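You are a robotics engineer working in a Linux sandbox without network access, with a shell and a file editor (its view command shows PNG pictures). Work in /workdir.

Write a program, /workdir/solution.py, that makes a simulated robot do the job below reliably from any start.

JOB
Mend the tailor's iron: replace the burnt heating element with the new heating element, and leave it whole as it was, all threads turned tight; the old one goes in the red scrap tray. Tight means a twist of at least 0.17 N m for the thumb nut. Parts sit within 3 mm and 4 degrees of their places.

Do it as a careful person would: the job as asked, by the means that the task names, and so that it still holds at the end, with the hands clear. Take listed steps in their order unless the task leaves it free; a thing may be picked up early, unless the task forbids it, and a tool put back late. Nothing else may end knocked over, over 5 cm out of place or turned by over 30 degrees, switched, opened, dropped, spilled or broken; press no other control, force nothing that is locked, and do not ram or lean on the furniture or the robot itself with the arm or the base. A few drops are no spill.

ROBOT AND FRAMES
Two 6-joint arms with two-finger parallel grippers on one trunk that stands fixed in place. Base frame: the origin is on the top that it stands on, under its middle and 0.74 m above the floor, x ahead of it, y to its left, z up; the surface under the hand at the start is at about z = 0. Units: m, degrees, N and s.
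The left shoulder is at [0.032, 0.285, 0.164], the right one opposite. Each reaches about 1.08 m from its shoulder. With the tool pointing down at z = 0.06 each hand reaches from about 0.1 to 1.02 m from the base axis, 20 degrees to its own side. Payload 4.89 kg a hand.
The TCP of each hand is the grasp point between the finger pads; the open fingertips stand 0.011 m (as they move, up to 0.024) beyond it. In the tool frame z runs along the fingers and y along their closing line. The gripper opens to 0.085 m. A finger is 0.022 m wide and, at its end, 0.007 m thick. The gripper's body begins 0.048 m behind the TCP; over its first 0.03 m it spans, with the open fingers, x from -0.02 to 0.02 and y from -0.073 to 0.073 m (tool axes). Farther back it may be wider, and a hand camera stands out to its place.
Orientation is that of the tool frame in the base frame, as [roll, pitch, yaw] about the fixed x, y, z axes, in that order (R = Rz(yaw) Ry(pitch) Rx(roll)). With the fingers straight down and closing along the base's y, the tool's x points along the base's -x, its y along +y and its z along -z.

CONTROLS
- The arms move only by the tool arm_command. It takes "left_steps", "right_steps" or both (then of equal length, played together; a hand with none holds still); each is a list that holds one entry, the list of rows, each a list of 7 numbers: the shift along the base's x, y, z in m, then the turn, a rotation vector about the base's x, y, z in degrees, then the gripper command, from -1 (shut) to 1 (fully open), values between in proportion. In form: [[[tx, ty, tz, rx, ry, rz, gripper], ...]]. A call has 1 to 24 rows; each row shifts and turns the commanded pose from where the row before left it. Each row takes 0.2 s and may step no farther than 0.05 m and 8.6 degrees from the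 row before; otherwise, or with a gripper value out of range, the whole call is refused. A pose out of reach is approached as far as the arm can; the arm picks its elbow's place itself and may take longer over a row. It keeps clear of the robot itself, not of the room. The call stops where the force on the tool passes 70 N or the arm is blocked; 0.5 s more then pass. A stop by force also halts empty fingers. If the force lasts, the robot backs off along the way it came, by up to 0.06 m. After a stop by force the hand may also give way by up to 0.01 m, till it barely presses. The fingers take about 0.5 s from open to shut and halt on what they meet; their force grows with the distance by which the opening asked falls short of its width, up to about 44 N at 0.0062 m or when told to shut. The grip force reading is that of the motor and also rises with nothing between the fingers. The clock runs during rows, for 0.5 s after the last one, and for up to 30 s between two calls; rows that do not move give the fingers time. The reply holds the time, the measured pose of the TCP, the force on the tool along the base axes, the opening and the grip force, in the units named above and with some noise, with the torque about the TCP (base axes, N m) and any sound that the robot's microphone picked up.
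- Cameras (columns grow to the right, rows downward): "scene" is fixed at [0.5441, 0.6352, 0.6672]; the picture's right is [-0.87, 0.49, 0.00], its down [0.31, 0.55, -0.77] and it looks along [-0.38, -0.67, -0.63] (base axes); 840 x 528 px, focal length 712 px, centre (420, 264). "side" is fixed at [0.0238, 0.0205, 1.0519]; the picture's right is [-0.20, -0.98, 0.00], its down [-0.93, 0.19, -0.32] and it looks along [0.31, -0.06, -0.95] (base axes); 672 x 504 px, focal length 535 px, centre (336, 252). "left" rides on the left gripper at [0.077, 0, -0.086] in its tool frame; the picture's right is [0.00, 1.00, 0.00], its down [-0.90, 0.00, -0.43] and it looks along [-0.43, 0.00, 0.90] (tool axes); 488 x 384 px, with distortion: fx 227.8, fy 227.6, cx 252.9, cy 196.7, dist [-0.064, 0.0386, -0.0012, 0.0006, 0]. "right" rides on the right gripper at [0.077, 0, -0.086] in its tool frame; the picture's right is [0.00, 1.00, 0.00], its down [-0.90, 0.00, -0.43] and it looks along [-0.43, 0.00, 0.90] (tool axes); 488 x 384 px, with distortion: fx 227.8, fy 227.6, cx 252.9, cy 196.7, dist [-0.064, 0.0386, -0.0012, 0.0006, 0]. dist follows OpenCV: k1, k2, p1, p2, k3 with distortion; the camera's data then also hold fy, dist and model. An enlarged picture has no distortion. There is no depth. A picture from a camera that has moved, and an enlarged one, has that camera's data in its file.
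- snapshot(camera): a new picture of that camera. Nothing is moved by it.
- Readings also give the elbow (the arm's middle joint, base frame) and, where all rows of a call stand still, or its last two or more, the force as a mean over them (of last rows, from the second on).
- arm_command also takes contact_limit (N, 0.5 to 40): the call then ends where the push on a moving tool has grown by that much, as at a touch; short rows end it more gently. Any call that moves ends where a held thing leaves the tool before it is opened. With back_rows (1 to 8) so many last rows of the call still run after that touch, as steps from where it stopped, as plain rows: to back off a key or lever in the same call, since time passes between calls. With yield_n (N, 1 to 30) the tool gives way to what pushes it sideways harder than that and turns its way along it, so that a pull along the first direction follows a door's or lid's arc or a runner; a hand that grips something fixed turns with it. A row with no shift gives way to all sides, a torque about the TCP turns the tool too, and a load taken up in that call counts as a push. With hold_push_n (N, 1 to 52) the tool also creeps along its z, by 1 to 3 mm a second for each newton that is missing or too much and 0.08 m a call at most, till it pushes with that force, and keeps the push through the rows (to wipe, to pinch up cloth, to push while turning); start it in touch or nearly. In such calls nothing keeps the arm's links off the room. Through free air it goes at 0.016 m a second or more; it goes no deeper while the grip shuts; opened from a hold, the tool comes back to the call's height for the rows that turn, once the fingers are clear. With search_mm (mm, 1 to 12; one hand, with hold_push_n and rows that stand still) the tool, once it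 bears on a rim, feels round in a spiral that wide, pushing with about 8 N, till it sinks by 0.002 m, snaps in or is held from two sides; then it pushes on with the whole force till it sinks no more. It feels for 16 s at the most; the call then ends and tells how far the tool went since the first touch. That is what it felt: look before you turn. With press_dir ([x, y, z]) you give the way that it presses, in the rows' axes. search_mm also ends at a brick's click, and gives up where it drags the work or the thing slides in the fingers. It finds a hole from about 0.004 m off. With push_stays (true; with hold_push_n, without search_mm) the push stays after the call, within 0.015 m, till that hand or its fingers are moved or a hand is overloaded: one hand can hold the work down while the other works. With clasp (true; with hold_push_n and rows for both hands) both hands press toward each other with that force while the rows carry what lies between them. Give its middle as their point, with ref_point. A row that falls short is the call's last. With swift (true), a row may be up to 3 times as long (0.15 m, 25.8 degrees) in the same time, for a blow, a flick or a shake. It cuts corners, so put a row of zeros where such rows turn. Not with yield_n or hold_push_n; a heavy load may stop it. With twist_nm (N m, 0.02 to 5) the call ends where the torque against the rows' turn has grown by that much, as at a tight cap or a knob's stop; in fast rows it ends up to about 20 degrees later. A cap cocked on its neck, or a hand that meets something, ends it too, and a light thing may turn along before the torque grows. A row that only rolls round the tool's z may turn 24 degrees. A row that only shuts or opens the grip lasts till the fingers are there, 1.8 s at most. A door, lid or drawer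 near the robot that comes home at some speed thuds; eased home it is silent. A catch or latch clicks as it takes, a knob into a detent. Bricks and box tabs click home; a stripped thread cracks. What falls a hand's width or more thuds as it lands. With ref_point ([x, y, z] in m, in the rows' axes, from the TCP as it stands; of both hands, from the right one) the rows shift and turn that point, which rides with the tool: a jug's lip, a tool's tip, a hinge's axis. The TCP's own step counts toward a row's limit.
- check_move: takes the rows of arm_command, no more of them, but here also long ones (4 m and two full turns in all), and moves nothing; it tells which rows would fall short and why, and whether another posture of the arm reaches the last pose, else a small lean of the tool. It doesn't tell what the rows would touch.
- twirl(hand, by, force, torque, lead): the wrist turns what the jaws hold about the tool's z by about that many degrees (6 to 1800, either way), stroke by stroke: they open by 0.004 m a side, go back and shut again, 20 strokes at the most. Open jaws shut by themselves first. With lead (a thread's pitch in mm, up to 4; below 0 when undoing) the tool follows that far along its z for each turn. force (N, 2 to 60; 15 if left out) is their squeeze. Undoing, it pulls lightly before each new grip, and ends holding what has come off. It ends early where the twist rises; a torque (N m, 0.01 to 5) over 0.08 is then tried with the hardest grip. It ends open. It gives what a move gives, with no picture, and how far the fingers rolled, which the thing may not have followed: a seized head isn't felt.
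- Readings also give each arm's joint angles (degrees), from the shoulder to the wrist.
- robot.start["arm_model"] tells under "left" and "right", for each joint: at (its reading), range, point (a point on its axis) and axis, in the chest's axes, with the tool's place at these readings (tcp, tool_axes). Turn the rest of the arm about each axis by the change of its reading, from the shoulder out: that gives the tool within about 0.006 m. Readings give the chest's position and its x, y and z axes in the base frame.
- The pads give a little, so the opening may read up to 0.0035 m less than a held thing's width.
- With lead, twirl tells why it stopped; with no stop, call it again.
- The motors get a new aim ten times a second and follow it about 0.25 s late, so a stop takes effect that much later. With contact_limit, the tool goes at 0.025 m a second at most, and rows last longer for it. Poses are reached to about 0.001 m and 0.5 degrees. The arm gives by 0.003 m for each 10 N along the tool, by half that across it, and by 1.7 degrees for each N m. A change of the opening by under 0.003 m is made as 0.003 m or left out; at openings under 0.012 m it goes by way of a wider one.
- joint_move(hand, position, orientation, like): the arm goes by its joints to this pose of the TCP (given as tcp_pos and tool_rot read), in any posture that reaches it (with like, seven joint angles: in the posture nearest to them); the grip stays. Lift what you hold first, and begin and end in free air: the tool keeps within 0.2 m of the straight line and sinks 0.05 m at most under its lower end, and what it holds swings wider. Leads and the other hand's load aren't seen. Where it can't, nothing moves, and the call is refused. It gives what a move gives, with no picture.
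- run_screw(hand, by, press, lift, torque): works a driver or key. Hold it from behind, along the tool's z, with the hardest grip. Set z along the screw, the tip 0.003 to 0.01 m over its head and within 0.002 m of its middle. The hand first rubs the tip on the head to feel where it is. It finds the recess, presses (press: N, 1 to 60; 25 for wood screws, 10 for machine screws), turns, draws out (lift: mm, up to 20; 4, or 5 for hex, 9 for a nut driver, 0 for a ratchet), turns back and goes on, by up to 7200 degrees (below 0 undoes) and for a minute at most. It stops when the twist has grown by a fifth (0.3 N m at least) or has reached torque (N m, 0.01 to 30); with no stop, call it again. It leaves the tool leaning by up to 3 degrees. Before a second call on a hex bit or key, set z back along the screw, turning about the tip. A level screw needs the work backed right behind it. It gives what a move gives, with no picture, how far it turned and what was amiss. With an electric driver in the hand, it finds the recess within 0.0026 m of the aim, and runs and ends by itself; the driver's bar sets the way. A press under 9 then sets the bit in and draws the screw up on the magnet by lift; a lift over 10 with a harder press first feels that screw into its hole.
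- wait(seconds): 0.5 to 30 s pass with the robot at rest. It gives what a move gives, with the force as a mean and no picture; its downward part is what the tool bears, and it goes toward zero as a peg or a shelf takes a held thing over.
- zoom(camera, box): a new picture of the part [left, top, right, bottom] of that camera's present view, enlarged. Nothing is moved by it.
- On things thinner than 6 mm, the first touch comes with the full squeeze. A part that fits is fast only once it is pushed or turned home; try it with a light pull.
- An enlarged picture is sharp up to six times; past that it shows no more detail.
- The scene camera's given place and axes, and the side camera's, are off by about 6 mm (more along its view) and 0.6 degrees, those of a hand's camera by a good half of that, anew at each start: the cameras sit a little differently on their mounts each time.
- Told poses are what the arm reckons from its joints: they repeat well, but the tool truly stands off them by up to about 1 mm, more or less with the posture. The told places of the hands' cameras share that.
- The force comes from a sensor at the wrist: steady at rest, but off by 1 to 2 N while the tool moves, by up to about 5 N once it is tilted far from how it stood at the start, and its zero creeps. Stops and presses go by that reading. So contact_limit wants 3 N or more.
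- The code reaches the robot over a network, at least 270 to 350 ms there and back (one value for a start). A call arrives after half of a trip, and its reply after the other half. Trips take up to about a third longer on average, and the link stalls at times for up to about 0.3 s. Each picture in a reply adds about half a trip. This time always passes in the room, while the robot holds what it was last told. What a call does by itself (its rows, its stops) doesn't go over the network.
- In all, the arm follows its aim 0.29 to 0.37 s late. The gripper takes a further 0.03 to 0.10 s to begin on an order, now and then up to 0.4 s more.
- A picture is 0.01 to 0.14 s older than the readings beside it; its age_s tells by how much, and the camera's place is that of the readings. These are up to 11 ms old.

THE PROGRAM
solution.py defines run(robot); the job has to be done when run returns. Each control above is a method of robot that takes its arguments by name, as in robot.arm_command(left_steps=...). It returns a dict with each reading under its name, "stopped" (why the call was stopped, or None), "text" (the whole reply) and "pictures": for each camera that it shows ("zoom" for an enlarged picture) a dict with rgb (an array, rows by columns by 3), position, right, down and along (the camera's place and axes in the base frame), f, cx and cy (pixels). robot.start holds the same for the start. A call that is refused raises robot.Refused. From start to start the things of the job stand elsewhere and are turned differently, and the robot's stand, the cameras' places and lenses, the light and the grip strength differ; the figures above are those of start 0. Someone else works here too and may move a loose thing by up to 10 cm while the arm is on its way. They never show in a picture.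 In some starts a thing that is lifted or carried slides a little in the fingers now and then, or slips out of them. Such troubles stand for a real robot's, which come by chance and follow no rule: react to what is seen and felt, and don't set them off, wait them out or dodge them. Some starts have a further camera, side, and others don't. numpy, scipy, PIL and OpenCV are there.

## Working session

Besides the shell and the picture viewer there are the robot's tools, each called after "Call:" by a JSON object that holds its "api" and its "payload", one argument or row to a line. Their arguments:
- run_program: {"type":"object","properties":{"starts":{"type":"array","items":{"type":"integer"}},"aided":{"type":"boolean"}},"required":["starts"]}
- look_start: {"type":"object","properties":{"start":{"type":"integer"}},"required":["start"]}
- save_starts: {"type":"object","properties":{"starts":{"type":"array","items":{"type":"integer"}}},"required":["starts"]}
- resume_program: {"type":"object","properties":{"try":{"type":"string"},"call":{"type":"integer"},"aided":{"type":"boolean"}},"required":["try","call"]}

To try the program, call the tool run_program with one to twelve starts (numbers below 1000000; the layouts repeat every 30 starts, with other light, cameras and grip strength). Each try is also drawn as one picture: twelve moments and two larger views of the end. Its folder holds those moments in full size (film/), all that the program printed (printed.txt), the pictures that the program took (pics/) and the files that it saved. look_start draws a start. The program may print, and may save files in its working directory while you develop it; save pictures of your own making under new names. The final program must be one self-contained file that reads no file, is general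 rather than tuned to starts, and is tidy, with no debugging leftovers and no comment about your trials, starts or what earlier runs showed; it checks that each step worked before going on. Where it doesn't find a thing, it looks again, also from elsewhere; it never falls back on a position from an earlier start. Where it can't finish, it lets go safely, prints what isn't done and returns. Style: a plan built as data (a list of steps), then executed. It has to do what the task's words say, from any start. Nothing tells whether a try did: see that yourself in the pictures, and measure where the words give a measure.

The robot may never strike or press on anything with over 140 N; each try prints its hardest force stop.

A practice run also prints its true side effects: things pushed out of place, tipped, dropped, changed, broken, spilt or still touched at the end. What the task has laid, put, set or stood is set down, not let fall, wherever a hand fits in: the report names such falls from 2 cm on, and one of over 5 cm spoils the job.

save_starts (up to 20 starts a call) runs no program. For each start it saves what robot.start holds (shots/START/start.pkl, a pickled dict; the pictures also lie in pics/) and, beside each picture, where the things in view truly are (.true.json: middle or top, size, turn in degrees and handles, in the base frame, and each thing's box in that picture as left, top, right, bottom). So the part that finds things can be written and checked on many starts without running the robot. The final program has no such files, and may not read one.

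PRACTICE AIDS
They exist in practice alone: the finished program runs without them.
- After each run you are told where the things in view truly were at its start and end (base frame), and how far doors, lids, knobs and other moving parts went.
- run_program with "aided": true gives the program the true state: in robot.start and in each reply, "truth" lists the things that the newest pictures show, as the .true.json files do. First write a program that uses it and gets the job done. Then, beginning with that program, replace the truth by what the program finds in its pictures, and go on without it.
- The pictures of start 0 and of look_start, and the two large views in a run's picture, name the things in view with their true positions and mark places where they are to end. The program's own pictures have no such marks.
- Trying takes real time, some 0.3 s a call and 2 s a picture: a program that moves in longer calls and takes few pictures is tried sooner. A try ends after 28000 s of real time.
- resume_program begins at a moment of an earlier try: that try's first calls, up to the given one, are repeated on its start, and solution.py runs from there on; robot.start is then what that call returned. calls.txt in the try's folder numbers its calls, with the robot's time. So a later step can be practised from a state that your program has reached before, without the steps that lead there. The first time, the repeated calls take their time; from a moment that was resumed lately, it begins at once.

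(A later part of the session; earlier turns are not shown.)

```bash
cd /workdir; ls; ls src my; wc -l src/*; cat my/build.sh
```

```text
data
my
pics
runs
shots
solution.py
src
start0
my:
a.png
b.png
build.sh
cal0.py
cal1.py
debug.py
det1.py
det2.py
det3.py
dev.py
e.py
e1.py
ext1.py
ext2.py
ext3.py
ext4.py
ext5.py
g0I.npy
g0fix.npy
keep.sh
lib0.py
mask.py
mont.py
pic.py
resume.sh
scene_a.png
side_a.png
side_b.png
t1.py
t3.py
t5.py
tab.py
vt.py

src:
a_geom.py
b_fit.py
c_curves.py
d_parts.py
e_find.py
f_hand.py
g_bench.py
h_nuts.py
i_steps.py
  105 src/a_geom.py
  142 src/b_fit.py
   86 src/c_curves.py
  143 src/d_parts.py
  141 src/e_find.py
  142 src/f_hand.py
  171 src/g_bench.py
  284 src/h_nuts.py
  270 src/i_steps.py
 1484 total
#!/bin/bash
# build.sh final | dev [extra.py]
cd /workdir
if [ "$1" = final ]; then cat src/*.py > solution.py; else cat src/*.py my/debug.py $2 > solution.py; fi
python3 -c "import ast;ast.parse(open('/workdir/solution.py').read())" && wc -l solution.py
```

```bash
cd /workdir; cat src/a_*.py src/b_*.py src/c_*.py
```

```text
"""Mends the tailor's iron: takes it apart, swaps the heating element and screws it together again.

Parts are found by laying edge models on the pictures of the hands' cameras, which are first
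calibrated on the iron itself. PLAN lists the steps. Each step begins by finding its part, wherever
that lies, and ends by checking its result, so a step that goes wrong is simply taken again.
"""
from contextlib import suppress
from dataclasses import dataclass, field, replace
from functools import cache, partial
from itertools import combinations_with_replacement, product
from typing import Callable

import cv2
import numpy as np
from scipy.spatial.transform import Rotation

MM = 0.001
X, Y, Z = np.eye(3)
ORIGIN = np.zeros(3)
OPEN = 0.085


# ------------------------------------------------------------------ poses (4 x 4 matrices)

def pose(position=ORIGIN, turn=ORIGIN):
    """The pose at a position, turned by a rotation vector in degrees."""
    matrix = np.eye(4)
    matrix[:3, :3] = Rotation.from_rotvec(np.array(turn, float), degrees=True).as_matrix()
    matrix[:3, 3] = position
    return matrix


def level(position, yaw):
    return pose(position, yaw * Z)


def tool_down(position, yaw, lean=0.0):
    """A tool that points down, its camera toward the yaw, its fingers leaning toward the camera."""
    return level(position, yaw) @ pose(turn=180 * X) @ pose(turn=lean * Y)


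def inverse(matrix):
    return np.linalg.inv(matrix)


def carry(matrix, points):
    return np.asarray(points, float) @ matrix[:3, :3].T + matrix[:3, 3]


def shifted(matrix, shift):
    return pose(shift) @ matrix


def at_height(matrix, height):
    return shifted(matrix, (height - matrix[2, 3]) * Z)


def backed(tool, distance):
    return tool @ pose(-distance * Z)


def turn_between(start, end):
    return Rotation.from_matrix(end[:3, :3] @ start[:3, :3].T).as_rotvec(degrees=True)


def gap(first, second):
    """How far two poses lie apart, in metres and in degrees."""
    return np.linalg.norm(first[:3, 3] - second[:3, 3]), np.linalg.norm(turn_between(first, second))


def flat_gap(first, second):
    """How far two poses lie apart as seen from above."""
    return np.linalg.norm((first - second)[:2, 3])


def yaw_of(matrix):
    return np.degrees(np.arctan2(matrix[1, 0], matrix[0, 0]))


def tilt_of(matrix):
    return np.degrees(np.arccos(np.clip(matrix[2, 2], -1, 1)))


def heading(yaw):
    return np.array([np.cos(np.radians(yaw)), np.sin(np.radians(yaw)), 0.0])


def wrap(angle):
    return (angle + 180) % 360 - 180


def unit(vectors):
    return vectors / np.maximum(np.linalg.norm(vectors, axis=-1, keepdims=True), 1e-12)


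def blend(start, end, share):
    turned = pose(turn=share * turn_between(start, end)) @ shifted(start, -start[:3, 3])
    return shifted(turned, start[:3, 3] + share * (end - start)[:3, 3])


def nearest_on(way, place):
    """The pose on a way of poses that lies nearest to a pose."""
    poses = [blend(start, end, share) for start, end in zip(way, way[1:])
             for share in np.linspace(0, 1, 21)]
    return min(poses, key=lambda other: np.dot(gap(other, place), (1, 0.2 * MM)))


# ------------------------------------------------------------------ pictures and edge fitting

class View:
    """An undistorted picture of a hand's camera, with its colour gradients."""

    def __init__(self, picture, lens_fix, opening, table_colour=None):
        self.told = camera_pose(picture)
        self.camera = self.told @ lens_fix
        self.focal = picture["f"]
        self.centre = np.array([picture["cx"], picture["cy"]]) - 0.5
        self.opening = opening
        self.rgb = np.asarray(picture["rgb"], np.float32)
        self.size = np.array(self.rgb.shape[1::-1])
        self.smooth = cv2.GaussianBlur(np.sqrt(self.rgb + 10), (0, 0), 0.7)
        self.slopes = slopes_of(self.smooth)
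        self.grain = max(np.median(np.linalg.norm(self.slopes[0], axis=2)), 0.02)
        self.table_colour = table_colour
        if table_colour is None:
            self.table_colour = np.median(self.rgb[:self.size[1] * 2 // 3], axis=(0, 1)) + 1

    def pixels(self, points):
        """Where points given in the camera's frame show."""
        return self.centre + self.focal * points[..., :2] / np.maximum(points[..., 2:], 1e-4)

    def project(self, points):
        return self.pixels(carry(inverse(self.camera), points))

    def shows(self, pixels):
        """Which pixels lie in the picture and are not taken up by the hand's own fingers."""
        inside = np.all((pixels > 2) & (pixels < self.size - 3), axis=-1)
        across, down = np.moveaxis((pixels - self.centre) / self.focal, -1, 0)
        across, half = np.abs(across), self.opening / 2
        tips = 0.06 + 41 * half ** 2
        outer = 7.6 * half + 0.15 + 0.6 * (down - tips) + 2.0 * np.maximum(down - 0.33, 0)
        fingers = (down > tips) & (across < outer) & (across > 7.3 * half - 0.005)
        return inside & ~fingers & (down < 0.62)

    def tinted(self, tint, points):
        """Which points of a grid show with a colour that, against the table's, passes the test."""
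        pixels = self.project(points)
        return tint(sample(self.rgb, pixels) / self.table_colour) & self.shows(pixels)

    def nearest_edges(self, pixels, normals, signs, reach):
        """Per pixel: the offset along its normal to the best edge within reach, and its merit."""
        offsets = np.arange(-np.ceil(2 * reach) - 1, np.ceil(2 * reach) + 2) / 2
        grid = pixels[:, None] + offsets[None, :, None] * normals[:, None]
        slopes = [sample(slope, grid) for slope in self.slopes]
        strength, merit, rising = edginess(slopes, normals.T[..., None, None], self.grain)
        merit = (merit * (rising * signs[:, None] >= 0))[:, 1:-1]
        before, here, after = strength[:, :-2], strength[:, 1:-1], strength[:, 2:]
        merit *= (here >= before) & (here > after)
        best = np.argmax(merit * np.exp(-(offsets[1:-1] / reach) ** 2), axis=1)
        rows = np.arange(len(best))
        before, here, after, merit = (values[rows, best] for values in (before, here, after, merit))
        fine = 0.25 * (after - before) / np.maximum(2 * here - before - after, 1e-6)
        return offsets[best + 1] + np.clip(fine, -0.25, 0.25), merit


def camera_pose(picture):
    matrix = pose(picture["position"])
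    axes = np.stack([picture["right"], picture["down"], picture["along"]], axis=1)
    matrix[:3, :3] = Rotation.from_matrix(axes).as_matrix()
    return matrix


def sample(image, pixels):
    grid = np.clip(pixels, -1e4, 1e4).astype(np.float32)
    return cv2.remap(image, grid[..., 0], grid[..., 1], cv2.INTER_LINEAR,
                     borderMode=cv2.BORDER_REPLICATE)


def slopes_of(image):
    return [cv2.Sobel(image, cv2.CV_32F, *axis) / 8 for axis in ((1, 0), (0, 1))]


def edginess(slopes, normal, grain):
    """The colour slope along a normal, how clearly it is an edge (0 to 1), and if it brightens."""
    across = slopes[0] * normal[0] + slopes[1] * normal[1]
    along = slopes[1] * normal[0] - slopes[0] * normal[1]
    strength = np.linalg.norm(across, axis=2)
    clear = np.maximum(strength - 1.2 * np.linalg.norm(along, axis=2) - grain, 0)
    return strength, clear / (clear + 6 * grain), np.sign(across.sum(axis=2))


def match(view, model, placing, reach):
    """Pairs the model's visible edge points with edges of the picture."""
    edges = model(inverse(placing)[:3, 3])
    points = carry(placing, edges[:, :3])
    pixels = view.pixels(points)
    ahead = unit(view.pixels(points + 1e-4 * edges[:, 3:6] @ placing[:3, :3].T) - pixels)
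    seen = view.shows(pixels) & (points[:, 2] > 0.02)
    if seen.sum() < 8:
        return edges[:0, :3], pixels[:0], pixels[:0], np.zeros(0)
    normals = np.stack([ahead[seen, 1], -ahead[seen, 0]], axis=1)
    reach = np.clip(reach * view.focal / np.median(points[seen, 2]), 1.5, 40)
    offsets, merit = view.nearest_edges(pixels[seen], normals, edges[seen, 6], reach)
    return edges[seen, :3], pixels[seen] + offsets[:, None] * normals, normals, merit


def fit(terms, spread, reach):
    """Finds the parameters that lay edge models on the pictures' edges.

    A term is (view, model, placing): model(eye) lists edge points, and placing(parameters) is the
    model's pose in the camera's frame. spread tells how far each parameter may lie from zero.
    Returns the parameters and the share of the edge points that found their edge.
    """
    spread = np.array(spread, float)
    scaled = np.zeros(len(spread))
    identity = np.eye(len(spread))

    def misses(values, pairs):
        return np.concatenate([
            np.sum((view.pixels(carry(placing(values * spread), points)) - found) * normals, axis=1)
            for (view, _, placing), (points, found, normals, _) in zip(terms, pairs)])

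    for near in np.geomspace(reach, 0.5 * MM, 9):
        pairs = [match(view, model, placing(scaled * spread), near) for view, model, placing in terms]
        merit = np.concatenate([pair[3] for pair in pairs])
        if np.count_nonzero(merit) < 12:
            return scaled * spread, 0.0
        miss = misses(scaled, pairs)
        slopes = np.stack([misses(scaled + row / 1e3, pairs) - miss for row in identity], axis=1) * 1e3
        step = np.zeros(len(spread))
        for _ in range(6):
            rest = miss + slopes @ step
            scale = max(0.4, 2.5 * np.median(np.abs(rest[merit > 0])))
            weighted = slopes.T * (merit / (1 + (rest / scale) ** 2) ** 2 / (2 * scale) ** 2)
            step = -np.linalg.solve(weighted @ slopes + identity, weighted @ miss + scaled)
        scaled += step
    sharp = np.concatenate([np.full(len(pair[3]), max(0.7, view.focal / 450))
                            for (view, _, _), pair in zip(terms, pairs)])
    return scaled * spread, float(np.mean((np.abs(rest) < sharp) * np.minimum(3 * merit, 1)))


def fit_pose(views, model, guess, spread, reach):
    """Refines a pose; spread gives the shifts along its own axes (m), then the turns (degrees)."""
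    terms = [(view, model, lambda p, seen=inverse(view.camera) @ guess: seen @ pose(p[:3], p[3:]))
             for view in views]
    values, score = fit(terms, spread, reach)
    return guess @ pose(values[:3], values[3:]), score

# ------------------------------------------------------------------ edge models of the parts
# A model lists rows of (point, tangent, sign) for an eye in the part's frame. Outlines run
# anticlockwise; sign is 1 where the inside is the brighter, -1 where the darker, else 0.

def polyline(corners, spacing=2.0, sign=0, closed=False):
    """Edge points along corners given in millimetres."""
    corners = np.array(corners, float)
    if closed:
        corners = np.vstack([corners, corners[:1]])
    legs = np.diff(corners, axis=0)
    ends = np.cumsum(np.linalg.norm(legs, axis=1))
    count = max(round(ends[-1] / spacing), 1)
    places = (np.arange(count) + 0.5) * ends[-1] / count
    leg = np.searchsorted(ends, places)
    tangents = unit(legs)[leg]
    points = corners[leg + 1] - (ends[leg] - places)[:, None] * tangents
    return np.column_stack([points * MM, tangents, np.full(count, sign)])


def ring(x, z, radius, count=24, sign=0):
    angles = np.arange(count) * 2 * np.pi / count
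    cos, sin = np.cos(angles), np.sin(angles)
    points = np.column_stack([x + radius * cos, radius * sin, np.full(count, z)])
    return np.column_stack([points * MM, -sin, cos, np.zeros(count), np.full(count, sign)])


def rectangle(x0, x1, half, z, spacing=2.0, sign=0):
    return polyline([(x0, -half, z), (x1, -half, z), (x1, half, z), (x0, half, z)], spacing, sign, True)


def mirrored(stations, z, spacing=2.0, sign=0):
    """The outline through (x, half width) stations from heel to tip."""
    side = [(x, -half, z) for x, half in stations]
    return polyline(side + [(x, -y, z) for x, y, _ in side[::-1]], spacing, sign, True)


def faces(edges, eye):
    """Which points of an outline have their outer wall turned toward the eye."""
    return np.sum(np.cross(edges[:, 3:6], Z) * (eye - edges[:, :3]), axis=1) > 0


def widened(outline, outward, upward):
    edges = outline.copy()
    edges[:, :3] += (outward * np.cross(edges[:, 3:6], Z) + upward * Z) * MM
    return edges


def moved(model, shift, eye):
    edges = model(eye - np.array(shift) * MM)
    edges[:, :3] += np.array(shift) * MM
    return edges


def clear_of(edges, eye, low, high):
    """The edge points that a box (corners in millimetres) does not hide from the eye."""
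    rays = eye - edges[:, :3]
    rays[np.abs(rays) < 1e-9] = 1e-9
    first, second = ((np.array(corner) * MM - edges[:, :3]) / rays for corner in (low, high))
    enter, leave = np.minimum(first, second).max(axis=1), np.maximum(first, second).min(axis=1)
    return edges[(enter > leave) | (leave < 0)]


def flanks(start, end, radius, eye, spacing=2.0):
    """The two contour lines of a cylinder between two points given in millimetres."""
    start, end = np.array(start, float), np.array(end, float)
    axis = unit(end - start)
    away = eye / MM - start
    away -= axis * (away @ axis)
    near = min(radius / max(np.linalg.norm(away), 1e-6), 1.0)
    sideways = np.sqrt(1 - near ** 2) * np.cross(axis, unit(away))
    offsets = [radius * (near * unit(away) + side * sideways) for side in (1, -1)]
    return np.vstack([polyline([start + offset, end + offset], spacing) for offset in offsets])



def drum(low, high, radius, count, sign, eye):
    """The outer contour of a cylinder about z."""
    rims = ring(0, low, radius, count), ring(0, high, radius, count)
    caps_show = eye[2] < low * MM, eye[2] > high * MM
    edges = np.vstack([*(rim[faces(rim, eye) != shows] for rim, shows in zip(rims, caps_show)),
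                       flanks((0, 0, low), (0, 0, high), radius, eye, 2 * np.pi * radius / count)])
    inward = (low + high) / 2 * MM * Z - edges[:, :3]
    winding = np.sum(np.cross(edges[:, 3:6], inward) * (eye - edges[:, :3]), axis=1)
    edges[:, 6] = sign * np.sign(winding)
    return edges
```

```bash
cd /workdir; cat src/d_*.py src/e_*.py src/f_*.py
```

```text
# The parts' frames: x toward the iron's tip, z up from the underside, the origin midway between
# the two holes. Sizes are in millimetres, outlines as (x, half width).
STUD_X = 94.05
PLATE = [(-104.1, 45.0), (-80, 47.1), (-55, 48.5), (-27, 49.05), (-15, 48.85), (0, 47.95),
         (15, 46.3), (30, 43.65), (45, 40.25), (60, 35.8), (75, 30.3), (90, 23.8), (103.3, 17.2),
         (115, 7.6), (124, 1.6), (134.6, 1.6)]
SOLE = [(-111.4, 53.5), (-85, 55.8), (-55, 57.05), (-25, 57.6), (0, 56.6), (15, 55), (30, 52.6),
        (45, 49.2), (60, 45), (75, 39.8), (90, 33.3), (105, 26), (120, 17.6), (148.2, 0.3)]


def holes(z, radius, sign=0):
    return np.vstack([ring(x, z, radius, 20, sign) for x in (-STUD_X, STUD_X)])


def nut_edges(eye):
    """A dark knurled drum on a thinner brass foot."""
    knurl, foot = drum(4.3, 17.6, 11.55, 48, -1, eye), drum(0, 4, 7.7, 32, 0, eye)
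    if eye[2] > 4.3 * MM:
        share = (4.3 * MM - foot[:, 2:3]) / (eye[2] - foot[:, 2:3])
        sight = foot[:, :3] + share * (eye - foot[:, :3])
        foot = foot[np.linalg.norm(sight[:, :2], axis=1) > 12 * MM]
    upward = unit(eye - 9 * MM * Z)[2]
    bore = ring(0, 18, 3.3, 14, -1) if upward > 0 else ring(0, 0, 3.3, 14, 1)
    return np.vstack([knurl, foot, bore] if abs(upward) > 0.3 else [knurl, foot])


def stud_edges(eye):
    """The end of a stud; z counts from the hood's deck."""
    return np.vstack([ring(0, 12, 2, 20), flanks((0, 0, 2), (0, 0, 10), 3, eye, 0.7)])


def element_edges(eye):
    plate = np.vstack([mirrored(PLATE, 4, 2.5), holes(4, 3.75)])
    block = rectangle(-17.7, 17.7, 10.7, 22)
    discs = [ring(x, 24, 3.5, 14) for x in (-9, 9)]
    return np.vstack([clear_of(plate, eye, (-18, -11, 5), (18, 11, 24)), block, *discs])


def hood_edges(eye):
    deck = mirrored(PLATE, 36, 2.5)
    bevel = widened(deck[deck[:, 0] < 0.1], 3, -2)
    shell = np.vstack([deck, bevel, holes(36, 3.9)])
    pins = [flanks((-127, y, 18), (-119, y, 18), 2, eye, 1) for y in (-9.5, 9.5)]
    below = clear_of(np.vstack(pins), eye, (-117, -47, 0), (100, 47, 36))
    return np.vstack([clear_of(np.vstack([shell, below]), eye, (-60, -14, 37), (60, 14, 99)),
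                      flanks((-42, 0, 85), (42, 0, 85), 13.7, eye)])


def closed_iron_edges(eye):
    """The hood with both nuts on it."""
    edges = hood_edges(eye)
    for x in (-STUD_X, STUD_X):
        edges = clear_of(edges, eye, (x - 12, -12, 35), (x + 12, 12, 54))
    nuts = [moved(nut_edges, (x, 0, 36), eye) for x in (-STUD_X, STUD_X)]
    return np.vstack([edges, clear_of(np.vstack(nuts), eye, (-60, -14, 37), (60, 14, 99))])


def sole_edges(eye):
    """The soleplate with its studs; z counts from its top."""
    studs = [flanks((x, 0, 38), (x, 0, 46), 3, eye, 1) for x in (-STUD_X, STUD_X)]
    return np.vstack([mirrored(SOLE, 0, 5), holes(48, 2), *studs])


def is_red(colour):
    red, green, blue = np.moveaxis(colour, -1, 0)
    return (red > 1.3 * green) & (red - green > 2.5 * (green - blue))


def is_pale(colour):
    return colour.min(axis=-1) > 0.85


def is_brown(colour):
    return (colour[..., 2] < 0.95) & (colour[..., 0] > 1.1 * colour[..., 2])


def is_brass(colour):
    return colour[..., :2].min(axis=-1) > 1.8 * colour[..., 2]


def is_dark(colour):
    return (colour.max(axis=-1) < 0.75) & ~is_brass(colour)


def spots(xs, ys, z):
    return np.array([(x, y, z) for x in xs for y in ys]) * MM


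def handle_colours(_eye):
    return [(is_red, spots((-40, -20, 0, 20, 40), (-6, 6), 95))]


def plate_colours(tint, _eye):
    return [(tint, spots((-90, -80), (-30, -15, 15, 30), 4)), (tint, spots((-60, -45, 45, 60), [0], 4))]


def nut_colours(eye):
    knurl = clear_of(np.vstack([ring(0, 11, 9, 8), ring(0, 16, 5.5, 8)]), eye, (-8, -8, 0), (8, 8, 4))
    foot = clear_of(ring(0, 1.5, 5.5, 16), eye, (-11.5, -11.5, 4.3), (11.5, 11.5, 17.6))
    return [(is_dark, knurl[:, :3]), (is_brass, foot[:, :3])]


@dataclass(frozen=True)
class Part:
    name: str
    edges: Callable          # its edge model
    colours: Callable        # lists, for an eye, colour tests and the spots that pass them
    radius: float
    spread: tuple            # how far a guess may be off: three shifts, three turns
    least_score: float       # the share of its edges that a picture has to show
    least_colour: float      # the share of its spots that have to show their colour
    lyings: tuple            # groups of the poses, about the origin, in which it is looked for


def lyings(heights, tilts=(ORIGIN,), step=3, middle=0.0):
    """Poses with the part's middle at the heights, tilted by the turns, at yaws a step apart."""
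    return [level(height * Z, yaw) @ pose(turn=tilt) @ pose(-middle * Z)
            for height, tilt, yaw in product(heights, tilts, range(0, 360, step))]


SOLE_TOP, BOARD_TOP, TRAY_FLOOR = 0.026, 0.012, 0.004
DECK, STUD_TOP = 0.036, 0.048                  # above the soleplate's top
NUT_MIDDLE = 9 * MM

LEVEL = (5 * MM, 5 * MM, 2 * MM, 0.3, 0.3, 3)
LOOSE = (5 * MM, 5 * MM, 6 * MM, 6, 4, 3)
UPRIGHT = (5 * MM, 5 * MM, 0, 0, 0, 0)
FLAT_LYINGS = (lyings((0.006, 0.028, 0.05, 0.074)),
               lyings((0.025, 0.055), (14 * Y, -14 * Y, 25 * X, -25 * X)))
NUT_LYINGS = tuple(
    lyings((np.array([0, 6, 12, 24, 30, 62]) + middle) * MM, [tilt * Y], step, NUT_MIDDLE)
    for tilt, middle, step in ((0, 9, 360), (180, 9, 360), (90, 11, 15), (40, 13, 30), (140, 14, 30)))

CLOSED_IRON = Part("iron", closed_iron_edges, handle_colours, 0.15, LEVEL, 0.42, 0.5,
                   (lyings([SOLE_TOP]),))
HOOD = Part("hood", hood_edges, handle_colours, 0.15, LOOSE, 0.4, 0.5, FLAT_LYINGS)
NEW = Part("new element", element_edges, partial(plate_colours, is_pale), 0.14, LOOSE, 0.5, 0.5,
           FLAT_LYINGS)
BURNT = replace(NEW, name="burnt element", colours=partial(plate_colours, is_brown))
NUT = Part("thumb nut", nut_edges, nut_colours, 0.02, (5 * MM, 5 * MM, 5 * MM, 12, 12, 0), 0.45, 0.7,
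           NUT_LYINGS)


# ------------------------------------------------------------------ finding parts in pictures

def square_grid(centre, cell, half):
    steps = np.arange(-half, half + 1) * cell
    return np.stack([*np.meshgrid(centre[0] + steps, centre[1] + steps),
                     np.zeros((len(steps),) * 2)], axis=-1)


class Chart:
    """A picture laid out on level layers around a point, for trying a part's poses all over it."""

    def __init__(self, view, part, near, radius):
        self.view, self.part = view, part
        self.cell = 1.25 * MM if part.radius < 0.05 else 2.5 * MM
        self.layer = 4 * self.cell
        self.free, self.rim = int(radius / self.cell) + 1, int(part.radius / self.cell) + 20
        self.grid = square_grid(near, self.cell, self.free + self.rim)
        self.eye = view.camera[:3, 3] - near * (X + Y)
        self.smooth = cv2.GaussianBlur(view.smooth, (0, 0), 0.4 * self.cell * view.focal / self.eye[2])
        self.layers = {}

    def layer_maps(self, layer):
        """How well, in per cent, each cell suits each colour, and an edge of each heading and sign."""
        points = self.grid + layer * self.layer * Z
        pixels = self.view.project(points)
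        slopes, shows = slopes_of(sample(self.smooth, pixels)), self.view.shows(pixels)
        maps = {}
        for sector in range(8):
            _, merit, rising = edginess(slopes, heading(22.5 * sector).astype(np.float32), 0.05)
            for sign in (1, -1):
                maps[sector, sign] = cv2.dilate(merit * (shows & (rising == -sign)), np.ones((3, 3)))
            maps[sector, 0] = np.maximum(maps[sector, 1], maps[sector, -1])
        clutter = np.mean([maps[sector, 0] for sector in range(8)], axis=0)
        maps = {key: (100 * found - 70 * clutter).astype(np.int8) for key, found in maps.items()}
        maps |= {(sector + 8, -sign): found for (sector, sign), found in maps.items()}
        return maps | {tint: (100 * self.view.tinted(tint, points)).astype(np.int8)
                       for tint, _ in self.part.colours(self.eye)}

    def mean_over(self, points, keys):
        """For each shift of the points, the mean of what their maps hold under them."""
        layers = np.rint(points[:, 2:] / self.layer)
        rays = self.eye - points
        flat = points + rays * (layers * self.layer - points[:, 2:]) / rays[:, 2:]
        cells = np.clip(self.rim + np.rint(flat[:, :2] / self.cell).astype(int), 0, 2 * self.rim)
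        size = 2 * self.free + 1
        total = np.zeros((size, size), np.int16)
        for layer, key, (column, row) in zip(layers[:, 0], keys, cells):
            if layer not in self.layers:
                self.layers[layer] = self.layer_maps(layer)
            total += self.layers[layer][key][row:row + size, column:column + size]
        return total / np.float32(100 * len(points))

    def suits(self, lying):
        """For each shift of a pose, how well the picture suits its edges and how well its colours."""
        eye = carry(inverse(lying), self.eye)
        edges = self.part.edges(eye)
        edges = edges[::len(edges) // 100 + 1]
        points, ahead = carry(lying, edges[:, :3]), edges[:, 3:6] @ lying[:3, :3].T
        rays = self.eye - points
        ahead -= rays * ahead[:, 2:] / rays[:, 2:]
        sectors = np.rint((np.degrees(np.arctan2(ahead[:, 1], ahead[:, 0])) - 90) / 22.5) % 16
        tints, marks = zip(*((tint, spot) for tint, some in self.part.colours(eye) for spot in some))
        return (self.mean_over(points, zip(sectors, edges[:, 6])),
                self.mean_over(carry(lying, marks), tints))


def candidates(views, part, near, radius, count):
    """For each group of the part's lyings, the poses around a point that best suit the pictures.

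    The colours have to suit only one of the pictures, since glare may hide them in the other.
    """
    charts = [Chart(view, part, near, radius) for view in views]
    shifts = square_grid(near, charts[0].cell, charts[0].free)
    for group in part.lyings:
        best, which = np.zeros((2, *shifts.shape[:2]), np.float32)
        for index, lying in enumerate(group):
            edges, colours = zip(*(chart.suits(lying) for chart in charts))
            score = sum(edges) * np.minimum(np.max(colours, axis=0), 1.4 * part.least_colour) ** 2
            which[score > best] = index
            best = np.maximum(best, score)
        for _ in range(count):
            row, column = np.unravel_index(best.argmax(), best.shape)
            if best[row, column] > 0:
                yield shifted(group[int(which[row, column])], shifts[row, column])
            cv2.circle(best, (int(column), int(row)), 4, 0, -1)


def best_of(fits):
    return max(fits, key=lambda result: result[1])


def refine(views, part, guess, spread, drops=(0,)):
    """The best fit of the part from the guess and from places beside and below it, with its score."""
    starts = [shifted(guess, -drop * Z) @ pose(3 * MM * way)
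              for drop in drops for way in (ORIGIN, X, -X, Y, -Y)]
    return best_of(fit_pose(views, part.edges, start, spread, 5 * MM) for start in starts)


def is_shown(view, part, place, score):
    """Whether a fit is good and rests on enough of the part."""
    edges = part.edges(carry(inverse(place), view.camera[:3, 3]))
    seen = view.shows(view.project(carry(place, edges[:, :3]))).mean()
    return score >= part.least_score and seen >= 0.3


def has_colour(view, part, place):
    passed = shown = 0
    for tint, marks in part.colours(carry(inverse(place), view.camera[:3, 3])):
        if len(marks):
            passed += view.tinted(tint, carry(place, marks)[None]).sum()
            shown += view.shows(view.project(carry(place, marks))).sum()
    return passed >= part.least_colour * max(shown, 1)


def locate(view, part, near, radius, guesses=()):
    """The places within a radius of a point at which the part seems to lie, the likeliest first."""
    fits = [fit_pose([view], part.edges, guess, part.spread, 8 * MM)
            for guess in [*guesses, *candidates([view], part, near, radius, 6)]]
    places = []
    for place, score in sorted(fits, key=lambda result: -result[1]):
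        if (is_shown(view, part, place, score) and has_colour(view, part, place)
                and all(flat_gap(place, other) > 0.025 for other in places)):
            places.append(refine([view], part, place, part.spread)[0])
    return places


def locate_tray(view, near):
    """The pose of the red tray, its x along its length, or None. A part may lie across it."""
    cell = 1.5 * MM
    grid = square_grid(near, cell, 260)
    red = view.tinted(is_red, grid + 0.027 * Z).astype(np.uint8)
    red = cv2.morphologyEx(red, cv2.MORPH_OPEN, np.ones((3, 3)))
    patches = cv2.findContours(red, cv2.RETR_EXTERNAL, cv2.CHAIN_APPROX_SIMPLE)[0]
    patches = sorted(patches, key=cv2.contourArea, reverse=True)[:4]
    for pair in combinations_with_replacement(patches, 2):
        centre, sides, angle = cv2.minAreaRect(np.vstack(pair))
        if np.allclose(np.sort(sides) * cell, (0.15, 0.29), atol=0.018):
            return level(grid[0, 0] + (*(np.array(centre) * cell), 0), angle + 90 * (sides[1] > sides[0]))
    return None


# ------------------------------------------------------------------ the hands

class Trouble(Exception):
    """A step went wrong; it may be taken again."""


class Hand:
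    """One arm with its gripper and its camera. aim is the commanded pose, tool the measured one."""

    SAFE_HEIGHT = 0.34

    def __init__(self, robot, side):
        self.robot, self.side = robot, side
        self.outward = 1 if side == "left" else -1
        self.base = np.array(robot.start["arm_model"][side]["point"][0]) * (X + Y)
        self.read(robot.start)
        self.aim, self.opening, self.grip = self.tool, OPEN, None
        self.lens = robot.start["pictures"][side]
        self.mount = inverse(self.tool) @ camera_pose(self.lens)
        self.lens_fix, self.table_colour = np.eye(4), None

    def read(self, reply):
        self.tool = pose(reply[f"{self.side}_tcp_pos"])
        self.tool[:3, :3] = Rotation.from_euler("xyz", reply[f"{self.side}_tool_rot"], True).as_matrix()
        self.force = np.array(reply[f"{self.side}_force"])
        self.width = reply[f"{self.side}_gripper_width"]

    def holds(self):
        return self.opening == 0 and self.width > 8 * MM

    def wrist_yaw(self, tool):
        """The tool's yaw, counted so that the wrist gets there without passing its stop."""
        offset = (tool[:3, 3] - self.base)[:2]
        slant = np.arcsin(min(0.133 / np.linalg.norm(offset), 1))
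        middle = 180 + np.degrees(np.arctan2(offset[1], offset[0]) + self.outward * slant)
        return middle + wrap(yaw_of(tool) - middle)

    def line(self, start, end, stride=0.03, turn=7.5):
        """Poses on the straight way from start to end, at most a stride and a turn apart."""
        swing = self.wrist_yaw(end) - self.wrist_yaw(start)
        tilt = turn_between(start, level(ORIGIN, -swing) @ end)
        shift = end[:3, 3] - start[:3, 3]
        count = int(np.ceil(max(np.linalg.norm(shift) / stride,
                                np.hypot(swing, np.linalg.norm(tilt)) / turn, 1)))
        return [level(start[:3, 3] + share * shift, share * swing) @ pose(turn=share * tilt)
                @ shifted(start, -start[:3, 3]) for share in np.arange(1, count + 1) / count]

    def route(self, stops, **pace):
        return [step for start, end in zip([self.aim, *stops], stops)
                for step in self.line(start, end, **pace)]

    def steps(self, poses, openings):
        rows = [[*(end[:3, 3] - start[:3, 3]), *turn_between(start, end), 2 * opening / OPEN - 1]
                for start, end, opening in zip([self.aim, *poses], poses, openings)]
        return {f"{self.side}_steps": [np.round(rows, 6).tolist()]}

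    def follow(self, poses, openings=None, **limits):
        """Goes through the poses, one a row. Returns why it was stopped, or None."""
        openings = openings or [self.opening] * len(poses)
        for first in range(0, len(poses), 24):
            rows = slice(first, first + 24)
            reply = self.robot.arm_command(**self.steps(poses[rows], openings[rows]), **limits)
            self.read(reply)
            way, stopped = [self.aim, *poses[rows]], reply["stopped"] or ""
            self.aim, self.opening = self.tool, openings[rows][-1]
            if "left the tool" in stopped or (self.grip and not self.holds()):
                raise Trouble("the part is no longer between the fingers")
            if stopped:
                if "on the row's line" in stopped:
                    self.aim = nearest_on(way, self.tool)
                return stopped
            if any("out of reach" in key for key in reply):
                raise Trouble(f"the {self.side} hand fell short of its place")
            self.aim = way[-1]
        return None

    def settle(self):
        """Brings the record of the aim toward the measured pose, so that it does not drift."""
        self.aim = blend(self.aim, self.tool, 0.4 if gap(self.aim, self.tool)[0] < 3 * MM else 1)

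    def go(self, *stops, opening=None):
        """Moves through free air, by way of the stops."""
        self.opening = self.opening if opening is None else opening
        stopped = self.follow(self.route(stops))
        if stopped:
            raise Trouble(f"the {self.side} hand met something: {stopped}")
        self.settle()

    def way_to(self, target):
        """The stops that lead to a pose over the top of what stands on the table."""
        height = max(self.aim[2, 3], target[2, 3])
        if flat_gap(self.aim, target) > 0.12:
            height = max(height, self.SAFE_HEIGHT)
        return [at_height(self.aim, height), at_height(target, height), target]

    def travel(self, target, opening=OPEN):
        self.go(*self.way_to(target), opening=opening)

    def hover(self, position, yaw, lean=0.0):
        """Takes the camera toward a place, as near as the trunk, the wall and the arm's reach allow."""
        position = np.array([np.clip(position[0], 0.16, 0.58), *position[1:]])
        offset = (position - self.base) * (X + Y)
        position += unit(offset) * max(0.26 - np.linalg.norm(offset), 0)
        with suppress(Trouble):
            self.travel(tool_down(position, yaw, lean))

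    def feel(self, stops, force, stride=5 * MM):
        """Moves by way of the stops till it touches something. Returns whether it did."""
        return bool(self.follow(self.route(stops, stride=stride), contact_limit=force))

    def set_opening(self, opening):
        self.follow([self.aim] * 2, [opening] * 2)

    def reaches(self, stops):
        way = self.route(stops, stride=0.12, turn=45)
        way = way[::-(len(way) // 24 + 1)][::-1]
        return "fall short" not in self.robot.check_move(
            **self.steps(way, [self.opening] * len(way)))["text"]

    def look(self, point=None, radius=0.0):
        """A picture of all that the camera sees, or of a ball around a point."""
        size = np.array(self.lens["rgb"].shape[1::-1])
        middle, half = size / 2, size / 2
        if point is not None:
            seen = carry(inverse(self.tool @ self.mount), point)
            half = half * np.clip(self.lens["f"] * radius / seen[2] / half[1], 1 / 6, 1)
            middle = [self.lens["cx"], self.lens["cy"]] + self.lens["f"] * seen[:2] / seen[2]
            middle = np.clip(middle, half, size - half)
        box = [round(float(edge)) for edge in (*(middle - half), *(middle + half))]
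        reply = self.robot.zoom(camera=self.side, box=box)
        return View(reply["pictures"]["zoom"], self.lens_fix, self.width, self.table_colour)

    def overlook(self, point):
        """A wide picture of the table around a point."""
        closeness = np.clip((0.45 - np.linalg.norm((point - self.base)[:2])) / 0.2, 0, 1)
        self.hover((point[0] + 0.12 * closeness, point[1], 0.37), 180, 15 * closeness)
        return self.look()

    def withdraw(self):
        self.travel(tool_down(self.base + (0.35, 0, 0.42), 180))
```

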